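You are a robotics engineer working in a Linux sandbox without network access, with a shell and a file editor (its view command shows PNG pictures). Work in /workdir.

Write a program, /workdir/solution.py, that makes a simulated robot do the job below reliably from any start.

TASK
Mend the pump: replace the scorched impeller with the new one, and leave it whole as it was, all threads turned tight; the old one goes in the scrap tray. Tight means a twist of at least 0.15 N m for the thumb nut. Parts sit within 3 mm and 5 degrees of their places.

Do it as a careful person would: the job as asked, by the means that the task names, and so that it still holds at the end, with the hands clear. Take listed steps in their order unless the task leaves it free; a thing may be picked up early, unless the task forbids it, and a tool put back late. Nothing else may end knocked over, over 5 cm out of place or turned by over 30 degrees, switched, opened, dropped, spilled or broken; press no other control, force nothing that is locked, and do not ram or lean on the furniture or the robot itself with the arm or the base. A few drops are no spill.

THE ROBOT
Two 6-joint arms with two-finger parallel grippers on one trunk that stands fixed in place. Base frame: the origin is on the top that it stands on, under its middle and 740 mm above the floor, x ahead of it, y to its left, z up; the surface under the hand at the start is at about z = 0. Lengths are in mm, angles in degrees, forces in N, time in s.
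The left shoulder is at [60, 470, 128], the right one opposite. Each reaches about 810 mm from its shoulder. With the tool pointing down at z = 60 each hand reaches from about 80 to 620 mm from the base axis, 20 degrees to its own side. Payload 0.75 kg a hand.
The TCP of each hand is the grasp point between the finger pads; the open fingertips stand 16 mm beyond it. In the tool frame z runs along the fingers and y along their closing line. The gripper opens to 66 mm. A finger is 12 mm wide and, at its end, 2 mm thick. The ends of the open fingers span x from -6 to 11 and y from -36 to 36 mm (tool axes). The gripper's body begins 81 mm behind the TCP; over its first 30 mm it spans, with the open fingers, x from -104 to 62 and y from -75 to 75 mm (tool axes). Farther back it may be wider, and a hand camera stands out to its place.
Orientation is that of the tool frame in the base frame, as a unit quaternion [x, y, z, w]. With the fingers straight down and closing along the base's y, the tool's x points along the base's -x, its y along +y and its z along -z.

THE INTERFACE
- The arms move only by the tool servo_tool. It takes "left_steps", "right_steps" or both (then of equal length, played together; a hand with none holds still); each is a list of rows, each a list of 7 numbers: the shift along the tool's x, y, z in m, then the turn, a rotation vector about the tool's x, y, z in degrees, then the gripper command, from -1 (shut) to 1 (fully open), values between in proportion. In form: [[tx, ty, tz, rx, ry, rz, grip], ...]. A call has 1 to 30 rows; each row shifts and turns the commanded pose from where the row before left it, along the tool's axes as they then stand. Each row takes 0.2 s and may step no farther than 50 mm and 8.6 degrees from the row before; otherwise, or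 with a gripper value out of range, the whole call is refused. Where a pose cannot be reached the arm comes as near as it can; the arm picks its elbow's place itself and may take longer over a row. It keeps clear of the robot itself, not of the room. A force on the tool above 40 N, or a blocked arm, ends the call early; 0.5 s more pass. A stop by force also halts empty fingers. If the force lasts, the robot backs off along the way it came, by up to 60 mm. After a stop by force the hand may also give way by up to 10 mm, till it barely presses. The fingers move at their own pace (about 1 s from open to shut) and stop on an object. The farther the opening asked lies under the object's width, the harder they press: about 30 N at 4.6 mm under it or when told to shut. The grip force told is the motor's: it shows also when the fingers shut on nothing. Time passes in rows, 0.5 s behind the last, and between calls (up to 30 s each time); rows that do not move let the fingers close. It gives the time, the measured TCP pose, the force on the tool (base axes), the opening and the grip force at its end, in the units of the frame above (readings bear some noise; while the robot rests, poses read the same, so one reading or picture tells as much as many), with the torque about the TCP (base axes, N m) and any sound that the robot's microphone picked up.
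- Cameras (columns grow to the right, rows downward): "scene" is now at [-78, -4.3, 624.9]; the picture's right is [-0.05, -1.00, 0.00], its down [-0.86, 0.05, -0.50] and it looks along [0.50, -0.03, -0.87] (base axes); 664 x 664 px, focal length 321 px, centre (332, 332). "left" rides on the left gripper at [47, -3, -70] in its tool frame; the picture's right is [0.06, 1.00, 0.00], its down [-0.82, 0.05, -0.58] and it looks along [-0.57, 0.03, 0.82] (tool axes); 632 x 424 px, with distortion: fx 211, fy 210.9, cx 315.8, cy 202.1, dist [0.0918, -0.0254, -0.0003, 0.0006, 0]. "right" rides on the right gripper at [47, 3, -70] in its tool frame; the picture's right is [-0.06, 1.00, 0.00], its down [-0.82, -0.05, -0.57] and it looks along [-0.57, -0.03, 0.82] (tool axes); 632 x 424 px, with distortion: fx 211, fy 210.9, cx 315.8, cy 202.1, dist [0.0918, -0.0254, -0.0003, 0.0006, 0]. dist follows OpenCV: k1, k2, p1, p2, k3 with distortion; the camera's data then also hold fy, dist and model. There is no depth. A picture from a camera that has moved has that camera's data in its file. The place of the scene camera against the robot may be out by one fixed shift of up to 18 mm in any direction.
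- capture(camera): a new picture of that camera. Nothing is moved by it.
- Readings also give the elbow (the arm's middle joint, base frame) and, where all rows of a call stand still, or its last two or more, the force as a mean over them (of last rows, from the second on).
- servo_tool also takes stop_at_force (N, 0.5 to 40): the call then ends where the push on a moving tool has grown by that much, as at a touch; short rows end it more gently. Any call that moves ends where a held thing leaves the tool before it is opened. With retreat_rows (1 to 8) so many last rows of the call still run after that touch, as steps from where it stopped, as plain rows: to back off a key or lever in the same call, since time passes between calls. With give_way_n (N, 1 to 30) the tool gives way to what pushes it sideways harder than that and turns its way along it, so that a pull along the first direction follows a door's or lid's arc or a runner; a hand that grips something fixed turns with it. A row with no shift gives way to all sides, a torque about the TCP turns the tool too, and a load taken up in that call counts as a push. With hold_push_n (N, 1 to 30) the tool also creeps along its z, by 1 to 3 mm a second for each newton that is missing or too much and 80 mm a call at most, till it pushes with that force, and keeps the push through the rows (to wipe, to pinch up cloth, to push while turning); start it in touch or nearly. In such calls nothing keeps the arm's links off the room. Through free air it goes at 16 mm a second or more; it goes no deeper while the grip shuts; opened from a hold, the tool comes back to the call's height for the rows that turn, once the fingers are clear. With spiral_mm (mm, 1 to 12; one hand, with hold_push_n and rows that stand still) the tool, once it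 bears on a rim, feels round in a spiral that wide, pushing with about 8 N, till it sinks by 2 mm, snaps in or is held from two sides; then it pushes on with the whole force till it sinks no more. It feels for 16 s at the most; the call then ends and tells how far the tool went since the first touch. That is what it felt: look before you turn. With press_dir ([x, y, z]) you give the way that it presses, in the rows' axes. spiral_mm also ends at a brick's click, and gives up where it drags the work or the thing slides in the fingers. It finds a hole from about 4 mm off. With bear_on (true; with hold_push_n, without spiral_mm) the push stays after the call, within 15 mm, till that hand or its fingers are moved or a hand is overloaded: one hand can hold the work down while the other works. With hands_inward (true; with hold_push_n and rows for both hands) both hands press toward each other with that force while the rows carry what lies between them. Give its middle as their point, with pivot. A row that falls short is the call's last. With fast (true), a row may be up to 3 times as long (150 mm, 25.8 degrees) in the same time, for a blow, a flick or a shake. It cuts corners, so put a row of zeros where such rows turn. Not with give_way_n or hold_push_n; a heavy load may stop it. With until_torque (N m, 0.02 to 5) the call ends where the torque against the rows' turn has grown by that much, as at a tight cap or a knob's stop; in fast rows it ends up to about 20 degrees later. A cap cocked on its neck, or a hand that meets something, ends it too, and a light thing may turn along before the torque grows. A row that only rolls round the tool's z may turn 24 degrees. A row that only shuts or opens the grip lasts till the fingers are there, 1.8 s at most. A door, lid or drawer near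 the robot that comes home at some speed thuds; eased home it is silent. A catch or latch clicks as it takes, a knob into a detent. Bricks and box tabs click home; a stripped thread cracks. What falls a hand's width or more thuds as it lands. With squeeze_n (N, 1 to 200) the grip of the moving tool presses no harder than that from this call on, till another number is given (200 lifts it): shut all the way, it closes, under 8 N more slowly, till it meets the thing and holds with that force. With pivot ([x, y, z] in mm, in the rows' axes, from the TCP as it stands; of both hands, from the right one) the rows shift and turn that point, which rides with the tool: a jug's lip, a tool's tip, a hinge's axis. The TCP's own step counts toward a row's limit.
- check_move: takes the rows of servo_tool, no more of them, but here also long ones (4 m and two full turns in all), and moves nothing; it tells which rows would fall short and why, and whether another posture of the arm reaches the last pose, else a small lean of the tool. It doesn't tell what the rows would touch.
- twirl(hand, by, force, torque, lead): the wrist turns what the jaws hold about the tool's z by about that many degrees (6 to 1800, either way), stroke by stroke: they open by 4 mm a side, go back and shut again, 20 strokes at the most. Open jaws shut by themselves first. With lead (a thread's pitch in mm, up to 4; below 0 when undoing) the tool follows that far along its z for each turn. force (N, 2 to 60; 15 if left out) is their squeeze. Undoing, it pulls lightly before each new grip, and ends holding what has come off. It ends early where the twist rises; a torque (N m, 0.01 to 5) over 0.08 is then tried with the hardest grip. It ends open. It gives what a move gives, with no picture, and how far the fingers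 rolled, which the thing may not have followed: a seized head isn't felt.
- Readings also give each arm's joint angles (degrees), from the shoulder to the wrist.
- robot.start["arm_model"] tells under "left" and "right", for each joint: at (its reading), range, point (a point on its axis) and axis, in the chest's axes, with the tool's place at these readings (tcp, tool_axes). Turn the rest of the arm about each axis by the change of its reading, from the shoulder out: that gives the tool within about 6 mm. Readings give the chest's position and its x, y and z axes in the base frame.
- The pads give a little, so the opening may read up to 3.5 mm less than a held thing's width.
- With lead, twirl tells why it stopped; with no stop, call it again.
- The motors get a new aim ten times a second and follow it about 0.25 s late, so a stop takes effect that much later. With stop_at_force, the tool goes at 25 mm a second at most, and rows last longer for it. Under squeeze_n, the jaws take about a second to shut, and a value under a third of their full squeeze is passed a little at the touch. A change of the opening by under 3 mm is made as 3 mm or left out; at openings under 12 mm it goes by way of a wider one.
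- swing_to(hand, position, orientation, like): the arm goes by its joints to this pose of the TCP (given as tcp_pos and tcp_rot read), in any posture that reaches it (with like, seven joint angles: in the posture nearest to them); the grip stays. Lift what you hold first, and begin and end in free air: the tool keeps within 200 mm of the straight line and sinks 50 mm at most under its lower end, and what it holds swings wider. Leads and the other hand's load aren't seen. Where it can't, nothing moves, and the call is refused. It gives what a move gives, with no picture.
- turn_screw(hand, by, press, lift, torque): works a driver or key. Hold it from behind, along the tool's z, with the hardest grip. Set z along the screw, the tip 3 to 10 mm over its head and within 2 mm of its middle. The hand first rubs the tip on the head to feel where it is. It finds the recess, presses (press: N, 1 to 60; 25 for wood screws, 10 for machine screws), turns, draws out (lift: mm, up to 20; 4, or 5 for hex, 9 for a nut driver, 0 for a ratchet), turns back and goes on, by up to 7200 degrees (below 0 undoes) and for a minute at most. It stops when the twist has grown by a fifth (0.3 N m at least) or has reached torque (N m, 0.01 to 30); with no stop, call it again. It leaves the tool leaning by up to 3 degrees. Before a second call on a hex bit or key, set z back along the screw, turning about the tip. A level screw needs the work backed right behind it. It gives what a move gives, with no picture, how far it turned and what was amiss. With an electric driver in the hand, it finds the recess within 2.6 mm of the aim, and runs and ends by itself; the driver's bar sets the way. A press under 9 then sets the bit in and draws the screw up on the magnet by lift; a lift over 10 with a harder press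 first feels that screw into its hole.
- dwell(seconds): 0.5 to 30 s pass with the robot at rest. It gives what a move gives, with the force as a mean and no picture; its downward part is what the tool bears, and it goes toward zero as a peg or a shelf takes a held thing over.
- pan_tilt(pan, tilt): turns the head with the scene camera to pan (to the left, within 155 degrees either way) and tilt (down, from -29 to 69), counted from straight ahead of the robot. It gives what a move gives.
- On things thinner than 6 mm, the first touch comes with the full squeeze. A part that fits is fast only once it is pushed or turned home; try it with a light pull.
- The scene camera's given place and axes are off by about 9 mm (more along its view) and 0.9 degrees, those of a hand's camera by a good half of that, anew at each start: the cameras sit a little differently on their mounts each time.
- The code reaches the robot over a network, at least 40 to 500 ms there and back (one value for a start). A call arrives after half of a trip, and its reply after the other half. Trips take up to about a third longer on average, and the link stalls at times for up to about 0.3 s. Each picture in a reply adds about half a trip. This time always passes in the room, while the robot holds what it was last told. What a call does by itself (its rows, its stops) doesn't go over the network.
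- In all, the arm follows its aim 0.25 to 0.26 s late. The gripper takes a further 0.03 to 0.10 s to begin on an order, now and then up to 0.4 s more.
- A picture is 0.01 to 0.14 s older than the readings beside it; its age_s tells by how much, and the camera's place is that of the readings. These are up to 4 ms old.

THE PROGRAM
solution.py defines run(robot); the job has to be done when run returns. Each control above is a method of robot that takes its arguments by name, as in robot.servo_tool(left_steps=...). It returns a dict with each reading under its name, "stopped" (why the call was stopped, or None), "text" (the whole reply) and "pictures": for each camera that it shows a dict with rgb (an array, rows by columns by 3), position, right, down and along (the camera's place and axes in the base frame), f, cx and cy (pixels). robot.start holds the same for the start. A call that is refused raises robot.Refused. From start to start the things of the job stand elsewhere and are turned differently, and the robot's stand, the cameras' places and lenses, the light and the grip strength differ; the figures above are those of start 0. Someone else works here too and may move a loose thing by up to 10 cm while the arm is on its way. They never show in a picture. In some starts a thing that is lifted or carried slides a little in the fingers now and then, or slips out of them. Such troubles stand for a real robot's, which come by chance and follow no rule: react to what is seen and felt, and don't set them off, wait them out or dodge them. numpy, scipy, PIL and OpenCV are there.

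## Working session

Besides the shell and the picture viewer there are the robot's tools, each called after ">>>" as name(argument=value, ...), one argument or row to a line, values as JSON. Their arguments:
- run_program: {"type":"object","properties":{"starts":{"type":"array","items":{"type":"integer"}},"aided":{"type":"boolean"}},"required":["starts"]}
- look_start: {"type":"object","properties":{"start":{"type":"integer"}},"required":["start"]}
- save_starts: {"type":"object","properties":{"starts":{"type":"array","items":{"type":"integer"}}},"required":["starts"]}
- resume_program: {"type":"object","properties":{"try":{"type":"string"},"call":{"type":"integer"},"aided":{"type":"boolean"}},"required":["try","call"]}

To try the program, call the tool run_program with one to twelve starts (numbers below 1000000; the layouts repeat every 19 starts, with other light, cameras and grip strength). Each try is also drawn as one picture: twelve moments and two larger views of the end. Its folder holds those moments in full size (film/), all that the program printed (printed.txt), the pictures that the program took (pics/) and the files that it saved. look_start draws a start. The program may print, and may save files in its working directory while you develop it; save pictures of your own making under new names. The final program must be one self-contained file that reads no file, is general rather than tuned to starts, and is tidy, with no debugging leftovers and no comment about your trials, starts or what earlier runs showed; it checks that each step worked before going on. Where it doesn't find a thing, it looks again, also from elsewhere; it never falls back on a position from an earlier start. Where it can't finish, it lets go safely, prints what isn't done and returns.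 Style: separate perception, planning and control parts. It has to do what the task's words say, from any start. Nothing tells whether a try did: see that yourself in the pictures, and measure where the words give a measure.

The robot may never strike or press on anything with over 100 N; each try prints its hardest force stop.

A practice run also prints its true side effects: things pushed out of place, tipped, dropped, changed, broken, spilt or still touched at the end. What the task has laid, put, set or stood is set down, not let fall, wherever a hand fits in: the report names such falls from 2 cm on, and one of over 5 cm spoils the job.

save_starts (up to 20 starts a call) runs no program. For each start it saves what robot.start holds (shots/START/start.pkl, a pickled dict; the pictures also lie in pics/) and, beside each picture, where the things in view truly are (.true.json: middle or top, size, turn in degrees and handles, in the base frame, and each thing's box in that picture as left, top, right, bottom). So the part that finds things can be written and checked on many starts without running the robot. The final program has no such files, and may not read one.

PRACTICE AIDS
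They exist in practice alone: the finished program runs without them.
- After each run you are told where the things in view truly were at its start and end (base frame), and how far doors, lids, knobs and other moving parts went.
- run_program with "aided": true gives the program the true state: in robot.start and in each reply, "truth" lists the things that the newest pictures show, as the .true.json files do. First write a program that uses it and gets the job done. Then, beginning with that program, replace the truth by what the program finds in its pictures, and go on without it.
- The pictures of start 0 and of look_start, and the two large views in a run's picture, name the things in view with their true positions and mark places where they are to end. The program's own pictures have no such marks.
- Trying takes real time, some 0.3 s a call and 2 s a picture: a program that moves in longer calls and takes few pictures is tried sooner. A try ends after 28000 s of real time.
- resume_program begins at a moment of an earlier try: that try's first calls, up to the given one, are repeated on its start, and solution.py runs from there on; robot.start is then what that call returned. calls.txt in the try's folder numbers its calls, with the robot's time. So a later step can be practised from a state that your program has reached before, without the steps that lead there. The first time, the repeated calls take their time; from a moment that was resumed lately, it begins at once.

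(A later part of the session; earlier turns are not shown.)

```bash
cd /workdir; cat src/4_control.py
```

```text
# ========================================================================================= control

class Arm:
    """The kinematics of one arm, for its six joints that move. Joint angles are in radians."""

    MOVING = [0, 1, 3, 4, 5, 6]

    def __init__(self, start, side):
        model, chest = start['arm_model'][side], np.array(start['chest position'])
        self.side = side
        self.home = np.radians(model['at'])[self.MOVING]
        self.limits = np.radians(model['range'])[self.MOVING]
        self.points = np.array(model['point'])[self.MOVING] + chest
        self.axes = unit(np.array(model['axis'])[self.MOVING])
        self.span = np.linalg.norm(np.diff(self.points[[1, 2, 4]], axis=0), axis=1).sum()
        self.tool = make(Rotation.from_matrix(np.transpose(model['tool_axes'])).as_matrix(), model['tcp'] + chest)

    def forward(self, q):
        """The tool's pose and its Jacobian."""
        T, axes, points = np.eye(4), [], []
        for axis, point, angle in zip(self.axes, self.points, q - self.home):
            axes.append(T[:3, :3] @ axis)
            points.append(apply(T, point))
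            R = rot(axis * angle)
            T = T @ make(R, point - R @ point)
        T = T @ self.tool
        return T, np.vstack([np.cross(axes, T[:3, 3] - points).T, np.transpose(axes)])

    def pose(self, q):
        return self.forward(q)[0]

    def _miss(self, q, T):
        pose, J = self.forward(q)
        return np.r_[T[:3, 3] - pose[:3, 3], rotvec(T[:3, :3] @ pose[:3, :3].T)], J

    def inverse(self, T, q):
        """The joint angles near q that come closest to pose T."""
        weight = np.array([1, 1, 1, 200, 200, 200.])
        for _ in range(30):
            miss, J = self._miss(q, T)
            J = J * weight[:, None]
            step = np.linalg.solve(J.T @ J + np.eye(6), J.T @ (miss * weight))
            q = q + step * .3 / max(.3, abs(step).max())
            if abs(step).max() < 1e-6:
                break
        return q

    def solve(self, T):
        """Joint angles for T in the usual posture, and how many degrees the joints have to spare."""
        q = self.inverse(T, self.home)
        q[5] = (q[5] + np.pi) % (2 * np.pi) - np.pi
        spare = np.degrees(np.minimum(q - self.limits[:, 0], self.limits[:, 1] - q))
        return q, spare if abs(offset(self.pose(q), T)).max() < .5 else np.full(6, -1.)

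    def measured(self, reply):
        """The joint angles, sharpened by the finer reading of the tool's pose."""
        q = np.radians(reply[self.side + '_joint angles'])[self.MOVING]
        T = make(Rotation.from_quat(reply[self.side + '_tcp_rot']).as_matrix(), reply[self.side + '_tcp_pos'])
        miss, J = self._miss(q, T)
        weight = 1 / np.array([.05, .05, .05, 6e-4, 6e-4, 6e-4]) ** 2
        return q + np.linalg.solve(J.T @ (J * weight[:, None]) + np.eye(6) / 6e-4 ** 2, J.T @ (weight * miss))


class Hand:
    """Moves one hand, and makes up for its soft, sticking joints and for the errors of its readings.

    read is the tool's pose as the motors tell it and aim the pose commanded; pose is where the
    fingers truly are, as last corrected by sight.
    """

    SLACK = np.radians([.18, 1., .42, .13, .18, .15])      # each joint trails its aim by this much
    SAG = np.radians([0, -.65, .2, 0, -.1, 0])             # and needs this lead to bear the arm
    JITTER = np.radians([.08, .15, .18, .1, .13, .12])     # and ends a move this far off
    JOINT_SETS = [np.array(s, bool) for s in itertools.product((0, 1), repeat=6)][1:]
    OPEN = 66.

    def __init__(self, robot, side):
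        self.robot, self.side, self.arm = robot, side, Arm(robot.start, side)
        self.outward = 1 if side == 'left' else -1
        self.load = self.hold = None        # the thing in the fingers and its pose in the tool's frame
        self.heard = ''
        self._note(robot.start)
        self.aim, self.bias, self.gap_order = self.read, self.SAG, self.OPEN
        self.mount = inv(self.read) @ View(robot.start['pictures'][side]).pose
        self.shift, self.turn = np.zeros(3), np.eye(3)
        self.calibrated = self.parked = False

    @property
    def pose(self):
        return make(self.turn @ self.read[:3, :3], self.read[:3, 3] + self.shift)

    @property
    def load_pose(self):
        return self.pose @ self.hold

    @property
    def blocked(self):
        return abs(self.force[2]) > 9 or np.hypot(*self.force[:2]) > 13

    def _as_read(self, T):
        return make(self.turn.T @ T[:3, :3], T[:3, 3] - self.shift)

    def correct(self, pose):
        """Takes this to be where the tool truly is."""
        self.shift, self.turn = pose[:3, 3] - self.read[:3, 3], pose[:3, :3] @ self.read[:3, :3].T

    def spare(self, T):
        """How many degrees each joint has to spare at pose T; below zero if T is out of reach."""
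        return self.arm.solve(self._as_read(T))[1]

    def reaches(self, *poses):
        return all(self.spare(T).min() > 6 for T in poses)

    def roll_to(self, T):
        """By how many degrees the wrist has to roll to get to pose T."""
        return abs(np.degrees(self.arm.solve(self._as_read(T))[0][5] - self.q[5]))

    def look(self, hide_fingers=True):
        view = View(self.robot.capture(camera=self.side)['pictures'][self.side])
        view.pose = self.pose @ self.mount
        if hide_fingers:
            view.hide_fingers(self.pose, self.gap)
        return view

    def calibrate(self):
        """Finds how the camera sits against the fingers, from pictures of them at three gaps."""
        sights = []
        for gap in (14, 40, self.OPEN):
            self.grip(gap)
            view = self.look(hide_fingers=False)
            view.pose = self.mount
            sights.append((view, self.gap))
        fingers = find_fingers(sights)
        self.calibrated = fingers.holds(.6)
        if self.calibrated:
            self.mount = inv(fingers.pose) @ self.mount

    def _note(self, reply):
        self.q = self.arm.measured(reply)
        self.read = self.arm.pose(self.q)
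        self.gap = reply[self.side + '_finger_gap']
        self.force = np.array(reply[self.side + '_wrist_force'])
        self.twist = reply[self.side + '_torque'][2]
        self.heard += ''.join(line for line in reply['text'].split('\n') if line.startswith('heard'))

    def _send(self, rows, **options):
        """Plays rows of (shift, turn, gap) in the tool's axes. Gives False if a stop on torque ended them."""
        self.parked = False
        for first in range(0, len(rows), 30):
            steps, aim = [], self.aim
            for shift, turn, gap in rows[first:first + 30]:
                steps.append([float(x) for x in (*np.round(np.divide(shift, 1000), 4), *turn, gap / 33 - 1)])
                aim = aim @ make(rot(np.radians(turn)), shift)
            try:
                reply = self.robot.servo_tool(**{self.side + '_steps': steps}, **options)
            except self.robot.Refused as refusal:
                raise Mishap(f'a move was refused: {refusal}')
            self._note(reply)
            cut_short = reply['stopped'] or 'out of reach' in reply['text']
            self.aim, self.bias = (self.read, self.SAG) if cut_short else (aim, self.bias)
            if self.load and self.gap < self.load.part.gap - 6:
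                lost, self.load = self.load, None
                lost.pose = self.pose @ self.hold
                raise Slip(lost)
            if cut_short and 'until_torque' in options:
                return False
            if cut_short:
                raise Mishap(f'the {self.side} arm was stopped: {reply["stopped"] or "out of reach"}')
        return True

    def _play(self, aims):
        rows, aim = [], self.aim
        for goal in aims:
            for T in between(aim, goal, 45, 8):
                step = inv(aim) @ T
                shift, turn = np.round(step[:3, 3], 1), np.round(np.degrees(rotvec(step[:3, :3])), 2)
                rows.append((shift, turn, self.gap_order))
                aim = aim @ make(rot(np.radians(turn)), shift)
        self._send(rows)

    def route(self, T, step=20):
        """The poses on the straight way to T, with the wrist rolling within its range."""
        goal, spare = self.arm.solve(self._as_read(T))
        if spare.min() < 2:
            raise Mishap(f'the {self.side} arm cannot reach its goal')
        start, way = self.pose[:3, 3], T[:3, 3] - self.pose[:3, 3]
        turn = max(np.degrees(abs(goal - self.q)[[0, 3, 4, 5]].max()), np.linalg.norm(offset(self.pose, T)[3:]))
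        n = int(np.ceil(max(np.linalg.norm(way) / step, turn / 7, 1)))
        return [make(self.turn @ self.arm.pose(self.q + t * (goal - self.q))[:3, :3], start + t * way)
                for t in np.arange(1, n + 1) / n]

    def follow(self, poses, free=True):
        """Runs through the poses, each joint's aim leading by its slack. free: nothing will be touched."""
        path = [self.q]
        for T in poses:
            path.append(self.arm.inverse(self._as_read(T), path[-1]))
        aims, lead = [], np.zeros(6)
        for i in range(1, len(path)):
            ahead = path[min(i + 1, len(poses))] - path[i - 1]
            lead = np.where(abs(ahead) > 2e-4, np.sign(ahead) * self.SLACK, lead)
            if i == 1 and len(poses) > 1:
                aims.append(self.arm.pose(path[0] + self.bias + .8 * lead))
            aims.append(self.arm.pose(path[i] + self.bias + lead))
        self._play(aims)
        if free:
            self.bias = self.bias + .3 * np.clip(path[-1] - self.q, -.03, .03)

    def move(self, T, step=20, free=True):
        self.follow(self.route(T, step), free)

    def settle(self, T, tolerance, tries=10):
        """Nudges the joints that help most, till the tool is at T within the tolerance or is blocked."""
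        scale = np.repeat(tolerance, [2, 1, 2, 1])
        for _ in range(tries):
            if self.blocked or within(offset(self.pose, T), tolerance):
                break
            miss = offset(self.read, self._as_read(T)) / scale
            J = self.arm.forward(self.q)[1] * (np.repeat([1, 180 / np.pi], 3) / scale)[:, None]
            options = []
            for joints in self.JOINT_SETS:
                step = np.zeros(6)
                step[joints] = np.linalg.lstsq(J[:, joints], miss, rcond=None)[0]
                left_over = ((miss - J @ step) ** 2).sum() + .3 * ((J * self.JITTER)[:, joints] ** 2).sum()
                options.append((left_over, step))
            step = min(options, key=lambda option: option[0])[1]
            goal = self.q + step
            self._play([self.arm.pose(goal + self.bias + .8 * np.sign(step) * self.SLACK)])
            self.bias = self.bias + .5 * np.clip(goal - self.q, -.02, .02)

    def push(self, shift, turn=(0, 0, 0)):
        """Shifts the aim and turns it about the load's foot. Gives how far the tool followed in height."""
        before, R = self.pose[2, 3], rot(np.radians(turn))
        lever = self.pose[:3, 3] - self.load_pose[:3, 3] if self.load else np.zeros(3)
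        self._play([make(R @ self.aim[:3, :3], self.aim[:3, 3] + shift + R @ lever - lever)])
        return abs(self.pose[2, 3] - before)

    def relax(self):
        """Takes the aim back to where the tool is, so that it presses on nothing."""
        self._play([self.arm.pose(self.q + self.bias)])

    def roll(self, steps, **options):
        """Rolls about the tool's axis by steps of (angle, gap)."""
        done = self._send([((0, 0, 0), (0, 0, angle), gap) for angle, gap in steps], **options)
        self.gap_order = steps[-1][1]
        return done

    def grip(self, gap):
        self.roll([(0, gap)])

    def release(self, opening):
        self.relax()
        self.load = None
        self.grip(opening)
```

```bash
cd /workdir; sed -n 1,370p src/6_job.py
```

```text
# ========================================================================================= the job

ROUGH, FINE = (1., 1.5, 1.2, 2.), (.55, .8, .8, 1.)
STROKE = 96             # the roll of one stroke on a nut
SNAG = 9                # a pull of so many N is more than a loose part takes
HEAVY = 16              # a little more than this pull lifts the motor
PRESS = 32              # more than any push fit takes
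TIGHT = .25             # N m beyond the wrist's friction


class Bench:
    """Finds, takes, carries and puts things, and keeps the world up to date."""

    def __init__(self, robot):
        self.robot, self.world = robot, World()
        self.hands = [Hand(robot, 'left'), Hand(robot, 'right')]
        self.scene_shift = np.zeros(3)

    # ---- getting about

    def travel(self, hand, goal, *ignored):
        hand.follow(plan_way(hand, goal, self.world.blocks(hand.load, *ignored)))

    def rest(self, hand):
        if hand.parked:
            return
        goal = at(270, 390 * hand.outward) @ tool_at(230, 0)
        if self.world.pump is None:
            hand.move(goal)
        else:
            self.travel(hand, goal)
        hand.parked = True

    def engage(self, hand):
        """Clears the bench for this hand. Before its first work it is calibrated on the pump."""
        for other in self.hands:
            if other is not hand:
                self.rest(other)
        if not hand.calibrated:
            self.calibrate(hand)
            self.hover_over_pump(hand)

    def calibrate(self, hand):
        for roll in (0, 50, -100):
            if roll:
                hand.move(hand.pose @ at(yaw=roll))
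            hand.calibrate()
            if hand.calibrated:
                return
        raise Trouble(f'the {hand.side} camera does not make out its fingers')

    def hover_over_pump(self, hand):
        """Looks at the pump from above, or from as near as the hand gets, and corrects the hand by it."""
        top = max(block.top for block in self.world.blocks())
        views = [at(*self.world.pump[:2, 3]) @ at(y=hand.outward * aside) @ tool_at(top + height, yaw)
                 for aside in (0, 60, 120, 180) for height in (45, 25) for yaw in (0, 180, 30, -30)]
        for view in itertools.islice(filter(hand.reaches, views), 0, 8, 2):
            self.travel(hand, view)
            if self.fix(hand, hand.look(), leeway=70):
                return
        raise PumpLost('the pump is not seen from above')

    # ---- seeing

    def scene(self):
        view = View(self.robot.capture(camera='scene')['pictures']['scene'])
        view.pose = shifted(view.pose, self.scene_shift)
        return view

    def head_turns(self):
        """Scene views, one after the other, each with the head turned elsewhere."""
        yield self.scene()
        for pan, tilt in ((0, 58), (25, 55), (-25, 55), (0, 58)):
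            self.robot.pan_tilt(pan=pan, tilt=tilt)
            yield self.scene()

    def survey(self):
        """Finds mat, pump, tray and new impeller, and gives the hand that suits the pump best."""
        world = self.world
        for hand in self.hands:
            self.rest(hand)
        for view in self.head_turns():
            mat = find_mat(view)
            if mat:
                world.mat, world.mat_half = mat
                pump = find_pump(view, world.pump_shape(), lambda point: world.inset(point) > 0)
                if pump.holds(.5, 60):
                    break
        else:
            raise Trouble('the pump is not found')
        world.pump = at(*pump.pose[:2, 3], 0, yaw_of(pump.pose))
        hand = max(self.hands, key=lambda h: ease(h, [raised(world.pump @ seat, 70) for seat in NUT_SEATS]))
        self.engage(hand)
        world.pump = shifted(world.pump, -hand.shift * [1, 1, 0])
        hand.shift = hand.shift * [0, 0, 1]
        self.scene_shift = world.pump[:3, 3] - pump.pose[:3, 3]
        view.pose = shifted(view.pose, self.scene_shift)
        world.mat, world.mat_half = find_mat(view)
        for thing in (world.tray, world.new):
            thing.pose = next(iter(self.candidates(view, thing)), None)
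        world.clutter = clutter(view)
        return hand

    def relocate_pump(self):
        """Looks for the pump all around its last place."""
        world = self.world
        for hand in self.hands:
            self.rest(hand)
        for view in self.head_turns():
            fit = find_pump_near(view, world.pump_shape(), world.pump)
            if fit.holds(.5, 40):
                top = view.on_level(view.project(apply(fit.pose, MOTOR_CENTRE)), MOTOR_CENTRE[2])[0]
                pump = at(*top[:2], 0, yaw_of(fit.pose))
                if not within(offset(pump, world.pump), (15, 1, 1, 6)):
                    world.pump = pump
                return
        raise Trouble('the pump is not found')

    def fix(self, hand, view, unsure=None, leeway=0):
        """Corrects the hand's pose, and the view's, by the pump in the view."""
        shape, pump = self.world.pump_shape(unsure), self.world.pump
        fit = track_pump(view, shape, pump, leeway)
        if not leeway and not fit.holds(.6, 40):
            fit = best_of([fit, track_pump(view, shape, pump, 30)])
        if fit.holds(.5, 30):
            hand.correct(pump @ inv(fit.pose) @ hand.pose)
            view.pose = hand.pose @ hand.mount
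        return fit.holds(.5, 30)

    def see_pump(self, hand, unsure=None, leeway=0):
        view = self.see_load(hand) if hand.load else hand.look()
        if not self.fix(hand, view, unsure, leeway):
            raise PumpLost('the pump is not seen clearly')
        return view

    def see_load(self, hand):
        """Measures how the load sits in the fingers. Gives the view, with the load masked."""
        view, part = hand.look(), hand.load.part
        fit = track_part(view, part, hand.load_pose, (2, 3, 3, 3))
        if not fit.holds(.65):
            slid = [hand.pose @ at(z=depth) @ hand.hold for depth in np.arange(0, part.height - part.hold, 5)]
            fit = best_of([fit, *(track_part(view, part, T, (6, 6, 15, 15), leeway=20) for T in slid)])
        if not fit.holds(.45):
            raise Mishap(f'the {part.name} is not seen in the fingers')
        hand.hold = inv(hand.pose) @ fit.pose
        view.hide(part.shape, fit.pose)
        return view

    def candidates(self, view, thing):
        """Where the view shows the thing's colour and no other known thing is; the likeliest first."""
        world = self.world
        others = [world.pose_of(other) for other in world.things if other is not thing and other.part is thing.part]
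        for other in world.things:
            if other.seat is not None:
                view.hide(other.part.shape, world.pose_of(other))
        view.hide(MOTOR, world.pump)
        places = [T for T in colour_places(view, thing.part) if world.within_bounds(T[:3, 3])
                  and all(pose is None or apart(T, pose) > 20 for pose in others)]
        last = world.pump if thing.pose is None else thing.pose
        return sorted(places, key=lambda T: apart(T, last) - 2 * min(0, world.inset(T[:3, 3])))

    def spot(self, hand, thing):
        """Looks for a loose thing from where the hand is, and notes its pose if it is found."""
        view, part = self.see_load(hand) if hand.load else hand.look(), thing.part
        seen = view.hidden.copy()
        places = self.candidates(view, thing)[:3]
        view.hidden = seen
        if thing.pose is not None and all(apart(place, thing.pose) > 15 for place in places):
            places.append(part.stood(thing.pose))
        known = []
        if thing.pose is not None and tilt_of(thing.pose) > FALLEN:
            known.append(track_part(view, part, thing.pose, (6, 6, 8, 8), leeway=30))
        for place in places:
            fit = best_of([find_part(view, part, place), *known])
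            if fit.holds(.8, 45) or fit.holds(.55, 20) and colour_share(view, part, fit.pose) > .25:
                thing.pose = fit.pose
                return True
        return False

    def search(self, thing):
        """Finds a thing that is not where it was: by the scene camera, then from above."""
        world = self.world
        for hand in self.hands:
            if not hand.load:
                self.rest(hand)
        last = world.pump if thing.pose is None else thing.pose
        grid = [world.mat @ at(x, y) for x in (-160, -40, 80) for y in range(-300, 301, 150)]
        places = self.candidates(self.scene(), thing)[:3] + sorted([last, *grid], key=lambda T: apart(T, last))
        for place in places:
            hand = next((h for h in self.hands if h.load), None) or max(self.hands, key=lambda h: ease(h, [place]))
            self.engage(hand)
            height = MAT_Z + thing.part.height + 55 + thing.part.radius
            views = [at(*place[:2, 3]) @ tool_at(height, yaw) for yaw in range(0, 360, 45)]
            blocks = world.blocks(hand.load)
            views = [raised(T, max(0, lift_needed(apply(T, hand_points(hand)), blocks))) for T in views]
            best = pick_pose(hand, world, views, hand_points(hand), [], 0)
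            if best is not None:
                self.travel(hand, views[best])
                if self.spot(hand, thing):
                    return
        raise Trouble(f'the {thing.part.name} is not found')

    # ---- taking and putting

    def close_in(self, hand, thing, grip, watch):
        """Brings the open fingers round the thing; watch() looks and updates what is known."""
        part = thing.part
        for back, tolerance in ((min(part.height - part.hold + 6, 30), ROUGH), (0, FINE)):
            def goal():
                return self.world.pose_of(thing) @ backed(grip, back)

            hand.move(goal(), step=4)
            for _ in range(5):
                hand.settle(goal(), tolerance)
                if hand.blocked or not back:
                    hand.relax()
                watch()
                if within(offset(hand.pose, goal()), 2 * np.array(tolerance)):
                    break
            else:
                raise Mishap(f'the fingers do not get round the {part.name}')

    def shut_on(self, hand, thing):
        hand.grip(0)
        if abs(hand.gap - thing.part.gap) > 3:
            raise Mishap(f'the fingers shut to {hand.gap} mm on the {thing.part.name}')

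    def carry(self, hand, thing, tool):
        """Notes that the thing is in the fingers, which gripped it at this pose of the tool."""
        hand.load, hand.hold = thing, inv(tool) @ self.world.pose_of(thing)
        thing.seat = thing.pose = None

    def reach_on_pump(self, hand, thing, grip):
        self.engage(hand)
        hand.grip(thing.part.opening)
        self.travel(hand, raised(self.world.pose_of(thing) @ grip, hover_lift(thing.part)))
        self.see_pump(hand, leeway=40)

    def choose_grip(self, thing, preferred):
        """The hand that is to take a loose thing, the preferred one if it can, and its grip."""
        for look_first in (thing.pose is None, True):
            if look_first:
                self.search(thing)
            for hand in sorted(self.hands, key=lambda h: h is not preferred):
                grip = plan_grip(hand, self.world, thing)
                if grip is not None:
                    return hand, grip
        raise Trouble(f'the {thing.part.name} is out of reach')

    def pick_up(self, thing, preferred):
        """Takes a loose thing from the bench, with the preferred hand if it can. Gives the hand."""
        world, part = self.world, thing.part
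        for _ in range(8):
            hand, grip = self.choose_grip(thing, preferred)
            self.engage(hand)
            if hand.gap_order != part.opening:
                hand.grip(part.opening)
            self.travel(hand, thing.pose @ backed(grip, hover_lift(part)), thing)
            if not self.spot(hand, thing):
                self.search(thing)
                continue
            grip = plan_grip(hand, world, thing)
            if grip is not None and within(offset(backed(hand.pose, -hover_lift(part)), thing.pose @ grip),
                                           (12, 15, 14, 20)):
                break
        else:
            raise Mishap(f'the {part.name} does not stay put')

        def watch():
            view = hand.look()
            fit = levelled(view, part, track_part(view, part, thing.pose, (4, 4, 4, 5), leeway=10))
            if not fit.holds(.4):
                raise Mishap(f'the {part.name} is no longer between the fingers')
            thing.pose = fit.pose

        try:
            self.close_in(hand, thing, grip, watch)
            self.shut_on(hand, thing)
        except Mishap:
            world.avoid(apply(thing.pose @ grip, fingertips(part.opening)))
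            raise
        self.carry(hand, thing, hand.pose)
        hand.move(raised(hand.pose, 30), step=6)
        self.see_load(hand)
        return hand

    def fetch(self, thing, hands):
        """Gets a loose thing into one of these hands, gripped from its top.

        It is put down and taken anew if it has to be turned up, or handed over by the other hand.
        """
        for _ in range(8):
            hand = next((h for h in self.hands if h.load is thing), None) or self.pick_up(thing, hands[0])
            if hand in hands and skew_of(hand.hold) < 20:
                return hand
            self.park(hand, [hand] if hand in hands else self.hands)
        raise Trouble(f'the {thing.part.name} cannot be taken by its top')

    @staticmethod
    def lower(hand, limit):
        """Lowers the load till it bears, or else to the limit. Gives whether it bears."""
        free = [hand.force[2]]
        while hand.load_pose[2, 3] > limit and len(free) < 100:
            if hand.push([0, 0, -2.5]) < 1.5 and hand.force[2] > np.median(free) + 3:
                return True
            free.append(min(hand.force[2], np.median(free) + 2))
        return False

    def set_down(self, hand, place):
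        """Lowers the load onto its place, lets go, rises and sees how it lies."""
        thing, part = hand.load, hand.load.part
        hand.move(raised(place, 12) @ inv(hand.hold), step=5)
        if not self.lower(hand, place[2, 3] - 25):
            raise Mishap(f'the {part.name} finds nothing to stand on')
        if hand.load_pose[2, 3] > place[2, 3] + 10:
            self.world.avoid(place[:3, 3])
            raise Mishap(f'something lies where the {part.name} is to go')
        thing.pose = hand.load_pose
        hand.release(part.opening)
        hand.move(raised(hand.pose, hover_lift(part)), step=6)
        if not self.spot(hand, thing):
            self.search(thing)

    def park(self, hand, hands):
        """Puts the load on a free spot of the mat that these hands reach."""
        world, thing = self.world, hand.load
        spot = plan_parking(world, thing, hands)
        place = None if spot is None else plan_set_down(hand, world, spot, world.blocks(thing))
        if place is None:
            raise Trouble(f'there is no spot to put the {thing.part.name} down')
        self.travel(hand, raised(place, 32) @ inv(hand.hold))
        self.see_load(hand)
        self.set_down(hand, place)

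    def insert(self, hand, seat, depth, force=-np.inf):
        """Lowers the load, guided by pictures, till it is at most depth over its seat and bears with the force."""
        part, goal = hand.load.part, self.world.pump @ seat

        def over(height):
            return raised(goal, height) @ inv(hand.hold)

        self.travel(hand, over(part.entry + 22))
        self.see_pump(hand, leeway=40)
        hand.settle(over(part.entry + 20), FINE, tries=5)
        self.see_pump(hand)
        hand.move(over(part.entry + 9), step=2)
        friction, stalls = [hand.force[2]], 0
        for _ in range(80):
            self.see_pump(hand)
            miss = offset(goal, hand.load_pose)
            if miss[2] > part.entry + 2:
                friction.append(hand.force[2])
            push, home = hand.force - [0, 0, np.median(friction)], miss[2] < depth
            if home and push[2] > force:
                return
            stalls += not home and push[2] > TOUCH
            if stalls > 24:
                break
            hand.push(*plan_push(part, miss, push, home))
        raise Mishap(f'the {part.name} sticks {miss[2]:.1f} mm over its seat')

    def press_home(self, hand, thing):
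        """Presses straight on the middle of the thing, with the shut fingertips, till it is heard to snap on."""
        def snapped():
            return hand.heard.rfind('snap') > hand.heard.rfind('pop')

        part = thing.part
        grip = plan_grip(hand, self.world, thing)
        top = self.world.pose_of(thing) @ raised(grip, part.height - part.hold) @ at(x=-PAD[0])
        hand.grip(0)
```

```bash
cd /workdir; sed -n 370,700p src/6_job.py; cat devrun.py cfg.py cfg_f.py cfg_r.py xinj.py
```

```text
        hand.grip(0)
        for height in (9, 2.5):
            hand.move(raised(top, height), step=4)
            self.see_pump(hand, unsure=thing)
            hand.settle(raised(top, height), FINE)
        for _ in range(30):
            miss = offset(hand.pose, top)
            if snapped() or miss[2] > 5:
                break
            sideways = giving_way(hand.force, 1) if hand.force[2] > 2 * TOUCH else .7 * miss[:2]
            hand.push([*sideways, -2.5 if hand.force[2] < PRESS else 0], .5 * miss[3:])
        hand.relax()
        hand.move(raised(top, 12), step=4, free=False)
        hand.grip(part.opening)
        if not snapped():
            raise Mishap(f'the {part.name} does not snap on')

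    def draw_off(self, hand, thing, limit):
        """Pulls the gripped thing up, with limit N at most, till it is clear of the studs.

        A pull that nears the motor's weight is ended with a tug, so that the motor stays behind.
        If the thing holds fast it is let go on its seat. Gives whether it came off.
        """
        start, seat = hand.pose, thing.seat
        for _ in range(50):
            way, pull = offset(start, hand.pose), -hand.force[2]
            if not hand.load and way[2] > 4 and pull < SNAG:
                self.carry(hand, thing, start)
            if pull > (SNAG if hand.load else limit) or not hand.load and way[2] > 9:
                break
            if seat[2, 3] + way[2] > STUD_TOP + 5:
                self.see_load(hand)
                return True
            if hand.load:
                hand.push([*(giving_way(hand.force) - .4 * way[:2]), 4])
            else:
                hand.push([*-.4 * way[:2], 2.5 if pull < HEAVY else 20])
        hand.move(start, step=3, free=False)
        hand.release(thing.part.opening)
        thing.seat = seat
        return False

    def recover(self):
        """After a mishap: frees the fingers and rises."""
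        for hand in self.hands:
            if hand.parked:
                continue
            if not hand.load:
                hand.release(min(max(hand.gap + 10, hand.gap_order), hand.OPEN))
            for lift in (45, 25):
                if hand.reaches(raised(hand.pose, lift)):
                    hand.move(raised(hand.pose, lift), step=4, free=False)
                    break


class Repair(Bench):
    """The steps of the repair. Each starts from the world as it is, so that it can be repeated."""

    worker = None

    def steps(self):
        world = self.world
        return [('find the pump', self.begin),
                *((f'take off nut {i + 1}', self.take_off_nut, nut) for i, nut in enumerate(world.nuts)),
                ('take off the housing', self.take_off_housing),
                ('put the scorched impeller in the tray', self.scrap_old_impeller),
                ('fit the new impeller', self.fit_new_impeller),
                ('put the housing back', self.fit_housing),
                *((f'tighten nut {i + 1}', self.fit_nut, nut, NUT_SEATS[i]) for i, nut in enumerate(world.nuts)),
                ('check the pump', self.inspect)]

    def attempt(self, step, *arguments, tries=6):
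        for remaining in reversed(range(tries)):
            try:
                return step(*arguments)
            except Mishap as mishap:
                if not remaining:
                    raise
                print(f'{mishap}; trying again')
                if isinstance(mishap, Slip):
                    mishap.thing.pose = self.world.landing(mishap.thing)
                try:
                    self.recover()
                    if isinstance(mishap, PumpLost):
                        self.relocate_pump()
                except Mishap as second:
                    print(second)

    def begin(self):
        self.worker = self.survey()

    def hands_for(self, *poses):
        """The hands that can work at these poses, the one that does so most easily first."""
        poses = [raised(T, TIP + 50) for T in poses]
        hands = sorted(self.hands, key=lambda hand: -ease(hand, poses))
        return [hand for hand in hands if ease(hand, poses) > 8]

    def put_aside(self, thing):
        self.park(self.fetch(thing, [self.worker]), [self.worker])

    # ---- nuts

    def nut_grip(self, hand, seat, way):
        """The grip at the start of a stroke (way: 1 tightens, -1 undoes), in the nut's frame."""
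        middle = max((0, 180), key=lambda yaw: hand.spare(self.world.pump @ seat @ tool_at(NUT.hold, yaw))[5])
        return tool_at(NUT.hold, middle + way * STROKE / 2)

    def watch_nut(self, hand, nut):
        """Measures the nut's height over its seat."""
        view = self.see_pump(hand, unsure=nut)
        fit = track_part(view, NUT, self.world.pose_of(nut), (.5, 5, 1, 1))
        if not fit.holds(.5):
            raise Mishap('the nut is not seen on its stud')
        nut.seat = raised(nut.seat, (inv(self.world.pump) @ fit.pose)[2, 3] - nut.seat[2, 3])
        return nut.seat[2, 3] - NUT_SEATS[0][2, 3]

    def reach_nut(self, hand, nut, grip):
        self.reach_on_pump(hand, nut, grip)
        self.close_in(hand, nut, grip, lambda: self.watch_nut(hand, nut))

    def stay_over(self, hand, nut, grip):
        height = self.watch_nut(hand, nut)
        goal = self.world.pose_of(nut) @ grip
        if abs(offset(hand.pose, goal)[5]) > 5:
            hand.move(goal)
        if not within(offset(hand.pose, goal), (1.3, 1.8, 2, 5)):
            hand.settle(goal, (.8, 1.2, 1.2, 2))
            hand.relax()
        return height

    @staticmethod
    def stroke(way, rate=24):
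        """The rows of one stroke on a nut and those of the way back with open fingers."""
        ahead = [(0, 0)] + [(way * rate, 0)] * (STROKE // rate) + [(0, 0)]
        back = [(0, NUT.opening)] + [(-way * 24, NUT.opening)] * (STROKE // 24) + [(0, NUT.opening)]
        return ahead, back

    def take_off_nut(self, nut):
        """Undoes the nut till it rises no more, lifts it off and parks it."""
        hand = self.worker
        if nut.seat is not None:
            grip = self.nut_grip(hand, nut.seat, -1)
            self.reach_nut(hand, nut, grip)
            heights = []
            for _ in range(30):
                hand.roll(2 * sum(self.stroke(-1), []))
                heights.append(self.stay_over(hand, nut, grip))
                if len(heights) > 2 and heights[-1] < heights[-3] + .3:
                    hand.settle(self.world.pose_of(nut) @ grip, FINE)
                    self.shut_on(hand, nut)
                    if self.draw_off(hand, nut, SNAG):
                        break
                    heights.clear()
            else:
                raise Trouble('a nut does not come off')
        self.put_aside(nut)

    def fit_nut(self, nut, seat):
        hand = self.worker
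        grip = self.nut_grip(hand, seat, 1)
        if nut.seat is None:
            self.fetch(nut, [hand])
            hand.hold = hand.hold @ at(yaw=yaw_of(inv(hand.hold) @ inv(grip)))
            self.insert(hand, seat, depth=THREAD_LENGTH + 2, force=3)
            hand.load, nut.seat = None, raised(seat, THREAD_LENGTH)
            hand.roll(sum(self.stroke(1), []))
            hand.relax()
        else:
            self.reach_nut(hand, nut, grip)
        friction = []
        for _ in range(45):
            height = self.stay_over(hand, nut, grip)
            if height > 2:
                hand.roll(2 * sum(self.stroke(1), []))
                continue
            ahead, back = self.stroke(1, rate=8)
            if hand.roll(ahead, until_torque=.15):
                friction.append(hand.twist)
                hand.roll(back)
                continue
            tight = self.tighten(hand, TIGHT + np.clip(np.median(friction or [0]), .04, .1))
            hand.release(NUT.opening)
            if tight:
                break
        else:
            raise Trouble('a nut does not run down its thread')
        if self.watch_nut(hand, nut) > 1.5:
            raise Trouble('a nut binds over its seat')
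        hand.move(raised(hand.pose, hover_lift(NUT)), step=5)

    @staticmethod
    def tighten(hand, twist):
        for _ in range(12):
            hand.roll([(3, 0)])
            if hand.twist > twist:
                return True
        return False

    # ---- housing

    def take_off_housing(self):
        housing = self.world.housing
        if housing.seat is not None:
            self.take_from_pump(self.worker, housing, HEAVY)
        self.put_aside(housing)

    def take_from_pump(self, hand, thing, limit):
        grip = plan_grip(hand, self.world, thing)
        if grip is None:
            raise Trouble(f'the {thing.part.name} is out of reach')
        self.reach_on_pump(hand, thing, grip)
        self.close_in(hand, thing, grip, lambda: self.see_pump(hand))
        self.shut_on(hand, thing)
        if not self.draw_off(hand, thing, limit):
            raise Mishap(f'the {thing.part.name} does not come off')

    def fit_housing(self):
        hand, housing = self.worker, self.world.housing
        if housing.seat is not None:
            self.take_from_pump(hand, housing, HEAVY)
        self.insert(self.fetch(housing, [hand]), HOUSING_SEAT, depth=2, force=7.5)
        self.leave_on_pump(hand, HOUSING_SEAT)
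        self.check_seat(hand, housing)

    @staticmethod
    def leave_on_pump(hand, seat):
        thing = hand.load
        hand.release(thing.part.opening)
        thing.seat = seat
        hand.move(raised(hand.pose, hover_lift(thing.part)), step=3)

    def check_seat(self, hand, thing):
        view, pose = self.see_pump(hand, unsure=thing), self.world.pose_of(thing)
        fit = track_part(view, thing.part, pose, (2, 3, 3, 3))
        if not fit.holds(.5) or not within(offset(fit.pose, pose), (2, 2.2, 3.5, 4.5)):
            raise Mishap(f'the {thing.part.name} does not sit on its seat')

    # ---- impellers

    def scrap_old_impeller(self):
        world, old, tray = self.world, self.world.old, self.world.tray
        if tray.pose is None:
            self.search(tray)
        if old.seat is not None:
            at_pump = self.hands_for(world.pose_of(old))
            hand = next((h for h in at_pump if h in self.hands_for(tray.pose)), self.worker)
            self.take_from_pump(hand, old, 2 * HEAVY)
        elif old.pose is not None:
            self.search(old)
        for _ in range(5):
            if world.in_tray(old):
                return
            hand = self.fetch(old, self.hands_for(tray.pose))
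            floor = raised(upright(tray.pose), TRAY_FLOOR)
            place = plan_put(hand, world, turns_of(floor, 90), world.blocks(old, tray))
            if place is None:
                raise Trouble('the tray is out of reach')
            self.travel(hand, raised(place, 45) @ inv(hand.hold))
            if not self.see_tray(hand):
                self.search(tray)
            elif apart(tray.pose, place) < 20:
                self.set_down(hand, shifted(place, tray.pose[:3, 3] + [0, 0, TRAY_FLOOR] - place[:3, 3]))
        raise Mishap('the scorched impeller is not in the tray')

    def see_tray(self, hand):
        view, tray = self.see_load(hand), self.world.tray
        fit = track_part(view, TRAY, upright(tray.pose), (15, 4, .5, 6), leeway=40)
        if fit.holds(.5, 15) and colour_share(view, TRAY, fit.pose) > .5:
            tray.pose = upright(fit.pose)
            return True
        return False

    def fit_new_impeller(self):
        world, new = self.world, self.world.new
        if new.seat is not None:
            self.take_from_pump(self.worker, new, 2 * HEAVY)
        hand = self.fetch(new, self.hands_for(world.pump @ IMPELLER_SEAT))
        place = plan_put(hand, world, turns_of(world.pump @ IMPELLER_SEAT, 90), [])
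        if place is None:
            raise Trouble('the shaft is out of reach')
        seat = inv(world.pump) @ place
        hand.heard = ''
        self.insert(hand, seat, depth=5)
        self.leave_on_pump(hand, seat)
        self.press_home(hand, new)
        self.check_seat(hand, new)

    def inspect(self):
        """Tries every nut once more, and sees to it that the scorched impeller still lies in the tray."""
        hand = self.worker
        for nut, seat in zip(self.world.nuts, NUT_SEATS):
            self.reach_nut(hand, nut, self.nut_grip(hand, seat, 1))
            self.shut_on(hand, nut)
            tight = self.tighten(hand, TIGHT + .03)
            hand.release(NUT.opening)
            hand.move(raised(hand.pose, hover_lift(NUT)), step=5)
            if not tight:
                self.fit_nut(nut, seat)
        self.scrap_old_impeller()

    def leave(self):
        """Puts down whatever is still held, right below the hand if need be, and takes the hands clear."""
        for hand in self.hands:
            with contextlib.suppress(Trouble):
                if hand.load:
                    self.park(hand, [hand])
            try:
                if hand.load:
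                    self.lower(hand, MAT_Z - 25)
                    hand.release(hand.load.part.opening)
                if not hand.parked:
                    self.recover()
                    self.rest(hand)
            except Trouble as trouble:
                print(f'The {hand.side} hand is not clear: {trouble}.')


def run(robot):
    repair = Repair(robot)
    steps = repair.steps()
    try:
        while steps:
            repair.attempt(*steps[0][1:])
            steps.pop(0)
        print('The pump is mended.')
    except Trouble as trouble:
        print(f'Giving up: {trouble}. Not done: {"; ".join(step[0] for step in steps)}.')
    repair.leave()


# ---------------------------------------------------------------- dev harness
import pickle, glob, sys, time, traceback
np.set_printoptions(precision=2, suppress=True, linewidth=200)
LOG, CALLS = [], []
TRACE = open('trace.txt', 'w')
class Rec:
    def __init__(s, robot): s._r = robot; s.n = 0; s.t = 0; s.start = robot.start; s.Refused = robot.Refused; s.truth = None
    def __getattr__(s, name):
        if name.startswith('_'): raise AttributeError(name)
        def f(**k):
            r = getattr(s._r, name)(**k); s.n += 1; s.t = r.get('t', s.t)
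            CALLS.append((s.n, name, k, {a: b for a, b in r.items() if a not in ('pictures', 'truth')}))
            if name == 'capture':
                p = dict(r['pictures'][k['camera']]); p['rgb'] = cv2.imencode('.png', p['rgb'])[1]
                LOG.append(dict(n=s.n, cam=k['camera'], pic=p, truth=r.get('truth'), fits=[], where=where()))
                s.truth = r.get('truth')
            extra = [l for l in r['text'].split('\n') if l and not l.startswith(('left', 'right', 'chest', 'head', 't:'))]
            if name == 'servo_tool' and (extra or r['stopped']): say('REPLY', r['stopped'], extra)
            return r
        return f
ROBOT = None
def where():
    return '>'.join(f.name for f in traceback.extract_stack() if f.filename == where.__code__.co_filename and f.name not in ('where', 'f', 'run', 'attempt', 'w', '<lambda>', 'look', 'devmain'))
def say(*a): print(f'[{ROBOT.n} t{ROBOT.t:.0f} p{len(LOG) - 1}]', *a, file=TRACE, flush=True)
def six(T): return np.r_[T[:3, 3], np.degrees(rotvec(T[:3, :3]))]
def spy(owner, name, before=None, after=None):
    g = owner[name] if isinstance(owner, dict) else getattr(owner, name)
    static = not isinstance(owner, dict) and isinstance(owner.__dict__.get(name), staticmethod)
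    def w(*a, **k):
        b = before(*a, **k) if before else None
        r = g(*a, **k)
        if after: after(r, b, *a, **k)
        return r
    if isinstance(owner, dict): owner[name] = w
    else: setattr(owner, name, staticmethod(w) if static else w)
def logfit(kind, view, fit, name, ref=None, shape=None):
    if LOG and fit.pose is not None:
        LOG[-1]['fits'].append(dict(kind=kind, name=name, cam=view.pose.copy(), pose=fit.pose, ref=ref, share=fit.share, count=fit.count, pix=outline(view, shape, fit.pose)[1].astype(np.float32)))
    say('   ', kind, name, round(fit.share, 2), fit.count, '' if fit.pose is None else offset(ref, fit.pose) if ref is not None else six(fit.pose))
G = globals()
spy(G, 'track_pump', after=lambda r, b, v, s, p, leeway=0: logfit('pump', v, r, leeway, p, s))
spy(G, 'track_part', after=lambda r, b, v, part, p, *a, **k: logfit('track', v, r, part.name, p, part.shape))
spy(G, 'find_part', after=lambda r, b, v, part, p: logfit('find', v, r, part.name, None, part.shape))
spy(G, 'find_pump', after=lambda r, b, v, s, *a: logfit('findpump', v, r, '', None, s))
spy(G, 'colour_share', after=lambda r, b, *a: say('    colour', round(r, 2)))
spy(G, 'find_fingers', after=lambda r, b, *a: say('fingers', round(r.share, 2), six(r.pose)))
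spy(G, 'plan_parking', after=lambda r, b, *a: say('parking', None if r is None else r[:3, 3]))
def hs(h): return f'{h.side[0]} tip {apply(h.pose, [0, 0, TIP])} F{h.force} gap {h.gap}'
def lookafter(v, b, h, **k): LOG[-1].update(pose=h.pose, mount=h.mount, gap=h.gap, hold=h.hold if h.load else None, q=h.q)
spy(Hand, 'look', after=lookafter)
spy(Hand, 'settle', before=lambda h, *a, **k: ROBOT.n, after=lambda r, b, h, T, *a, **k: say('  settle', ROBOT.n - b, offset(T, h.pose), h.force))
spy(Hand, 'follow', after=lambda r, b, h, P, *a, **k: say('  follow', len(P), hs(h), 'err', offset(P[-1], h.pose)[:3], 'j', np.degrees(h.q).round()))
spy(Hand, 'push', after=lambda r, b, h, d, t=(0, 0, 0): say("  push", np.array(d), np.array(t), hs(h)))
spy(Hand, 'roll', after=lambda r, b, h, s, **k: say('  roll', len(s), s[-1], r, 'twist', h.twist, hs(h)))
spy(Repair, 'watch_nut', after=lambda r, b, *a: say('  nut height', round(r, 2)))
def load_err(s, h):
    T = [t for t in ROBOT.truth or [] if 'centre' in t]; m = [t for t in T if t['name'] == 'pump motor']; c = [t for t in T if h.load.part.name in t['name']]
    if not m or not c: return ''
    est = apply(inv(s.world.pump) @ h.load_pose, [-6.2, 0, 28.1] if h.load.part is HOUSING else [0, 0, h.load.part.height / 2])
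    true = [apply(inv(at(*m[0]['centre'][:2], 0, m[0]['yaw'] + 90)), t['centre']) + [.7, 0, 0] for t in c]
    return 'err ' + str(min((est - t for t in true), key=np.linalg.norm).round(1))
spy(Bench, 'see_pump', after=lambda r, b, s, h, *a, **k: h.load and say('  load', (inv(s.world.pump) @ h.load_pose)[:3, 3], 'tilt', round(tilt_of(h.load_pose), 1), load_err(s, h)))
for n in ('engage', 'search', 'pick_up', 'park', 'set_down', 'insert', 'press_home', 'close_in', 'draw_off', 'recover', 'leave_on_pump', 'rest'):
    spy(Repair if n in Repair.__dict__ else Bench, n, before=lambda *a, n=n, **k: say(n.upper()))
_print = print
def print(*a, **k):
    _print(*a, **k)
    if 'file' not in k: say('PRINT', *a); _print(f'   (call {ROBOT.n}, pic {len(LOG) - 1})')
CONST = {k: v for k, v in G.items() if isinstance(v, Part)}
def freeze(v, memo):
    if isinstance(v, Rec): return ('@robot',)
    if isinstance(v, Part): return ('@const', [k for k in CONST if CONST[k] is v][0])
    if isinstance(v, list): return [freeze(x, memo) for x in v]
    if type(v).__name__ in ('Repair', 'World', 'Thing', 'Hand', 'Arm'):
        if id(v) in memo: return ('@ref', id(v))
        memo.add(id(v)); return ('@obj', type(v).__name__, id(v), {k: freeze(x, memo) for k, x in v.__dict__.items()})
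    return v
def thaw(v, memo):
    if isinstance(v, list): return [thaw(x, memo) for x in v]
    if isinstance(v, tuple) and v and isinstance(v[0], str):
        if v[0] == '@robot': return ROBOT
        if v[0] == '@const': return CONST[v[1]]
        if v[0] == '@ref': return memo[v[1]]
        if v[0] == '@obj':
            o = memo[v[2]] = object.__new__(G[v[1]]); o.__dict__.update({k: thaw(x, memo) for k, x in v[3].items()}); return o
    return v
def truth_line():
    return '; '.join(f"{t['name'][-9:]} {t['centre']} y{t['yaw']} t{t['tilt']}" for t in ROBOT.truth or [] if 'centre' in t and t['name'] not in ('pump leaflet', 'pump job board'))
def run(robot):
    global ROBOT
    ROBOT = Rec(robot); first = 0; t0 = time.time()
    if RESUME:
        def miss(c):
            n = pickle.load(open(f'/workdir/runs/{c[0]}/cp{c[1]}.pkl', 'rb'))[0]
            r = [x for x in pickle.load(open(f'/workdir/runs/{c[0]}/calls.pkl', 'rb')) if x[0] == n][0]
            if r[1] != 'capture': return abs(r[3]['t'] - robot.start.get('t', 1e9))
            l = [l for l in pickle.load(open(f'/workdir/runs/{c[0]}/log.pkl', 'rb')) if l['n'] == n][0]
            p = robot.start['pictures'].get(l['cam'])
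            return np.linalg.norm(np.subtract(l['pic']['position'], p['position'])) if p else 1e9
        name, first, last, *faults = min(RESUME, key=miss) if len(RESUME) > 1 else RESUME[0]
        G['LAST'] = last; _print('RESUMING', name, first)
        if 'FAULT' in G: FAULT[0] = faults
        ROBOT.n, state = pickle.load(open(f'/workdir/runs/{name}/cp{first}.pkl', 'rb')); repair = thaw(state, {})
    else: repair = Repair(ROBOT)
    try:
        for i, step in enumerate(repair.steps()[:LAST]):
            if i < first: continue
            pickle.dump((ROBOT.n, freeze(repair, set())), open(f'cp{i}.pkl', 'wb'))
            say('=====', i, step[0], truth_line()); _print(i, step[0], 'call', ROBOT.n, end=' | ')
            repair.attempt(*step[1:], tries=TRIES)
        pickle.dump((ROBOT.n, freeze(repair, set())), open(f'cp{i + 1}.pkl', 'wb'))
        print('DONE', ROBOT.t, round(time.time() - t0))
    except Trouble as e:
        print('GIVING UP', e); say(traceback.format_exc())
    finally:
        pickle.dump(LOG, open('log.pkl', 'wb')); pickle.dump(CALLS, open('calls.pkl', 'wb'))
    if LEAVE: repair.leave()
RESUME, LAST, TRIES, LEAVE = None, 99, 6, True
FAULTS = [[('drop', 1, .6)], [('drop', 4, .7)], [('drop', 5, .5)], [('drop', 6, .5)], [('drop', 7, .5)], [('drop', 8, .6)], [('drop', 9, .4)],
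          [('drop', 2, .4)], [('drop', 4, .4)], [('drop', 6, .8)], [('drop', 7, .8)], [('drop', 3, .8), ('drop', 5, .7)]]
LAST, TRIES, LEAVE = 99, 6, False
RESUME = [('026_start59', 8, 9, ('drop', 8, .6)), ('026_start61', 8, 9, ('drop', 8, .6)), ('026_start62', 8, 9), ('026_start60', 10, 11, ('drop', 10, .8))]
# ---- fault injection: each process takes the next job of the list
import os
def take_ticket():
    for i in range(100):
        try: os.close(os.open(f'/workdir/inj/{i}', os.O_CREAT | os.O_EXCL)); return i
        except FileExistsError: pass
STEP = [0]
_attempt = Repair.attempt
def attempt(self, step, *a, **k):
    STEP[0] = [i for i, s in enumerate(self.steps()) if s[1] == step and (len(s) < 3 or s[2] is a[0])][0]
    if FAULT[0] is None: FAULT[0] = list(FAULTS[take_ticket() % len(FAULTS)]); _print('FAULT', FAULT[0])
    for f in list(FAULT[0]):
        if f[0] == 'belief' and f[1] == STEP[0]:
            FAULT[0].remove(f); w = self.world; say('INJECT', f)
            if f[2] == 'pump': w.pump = shifted(w.pump, [*f[3], 0])
            else: t = w.nuts[int(f[2])] if f[2] in '012' else getattr(w, f[2]); t.pose = shifted(t.pose, [*f[3], 0])
    return _attempt(self, step, *a, **k)
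Repair.attempt = attempt
FAULT = [None]
_travel = Bench.travel
def travel(self, hand, goal, *ignored):
    for f in FAULT[0] or []:
        if f[0] == 'drop' and f[1] == STEP[0] and hand.load:
            FAULT[0].remove(f); way = plan_way(hand, goal, self.world.blocks(hand.load, *ignored))
            hand.follow(way[:max(1, int(len(way) * f[2]))]); say('INJECT', f, hand.load_pose[:3, 3])
            load, hand.load = hand.load, None; hand.grip(load.part.gap + 5); hand.load = load; hand.grip(0)
    return _travel(self, hand, goal, *ignored)
Bench.travel = travel
```

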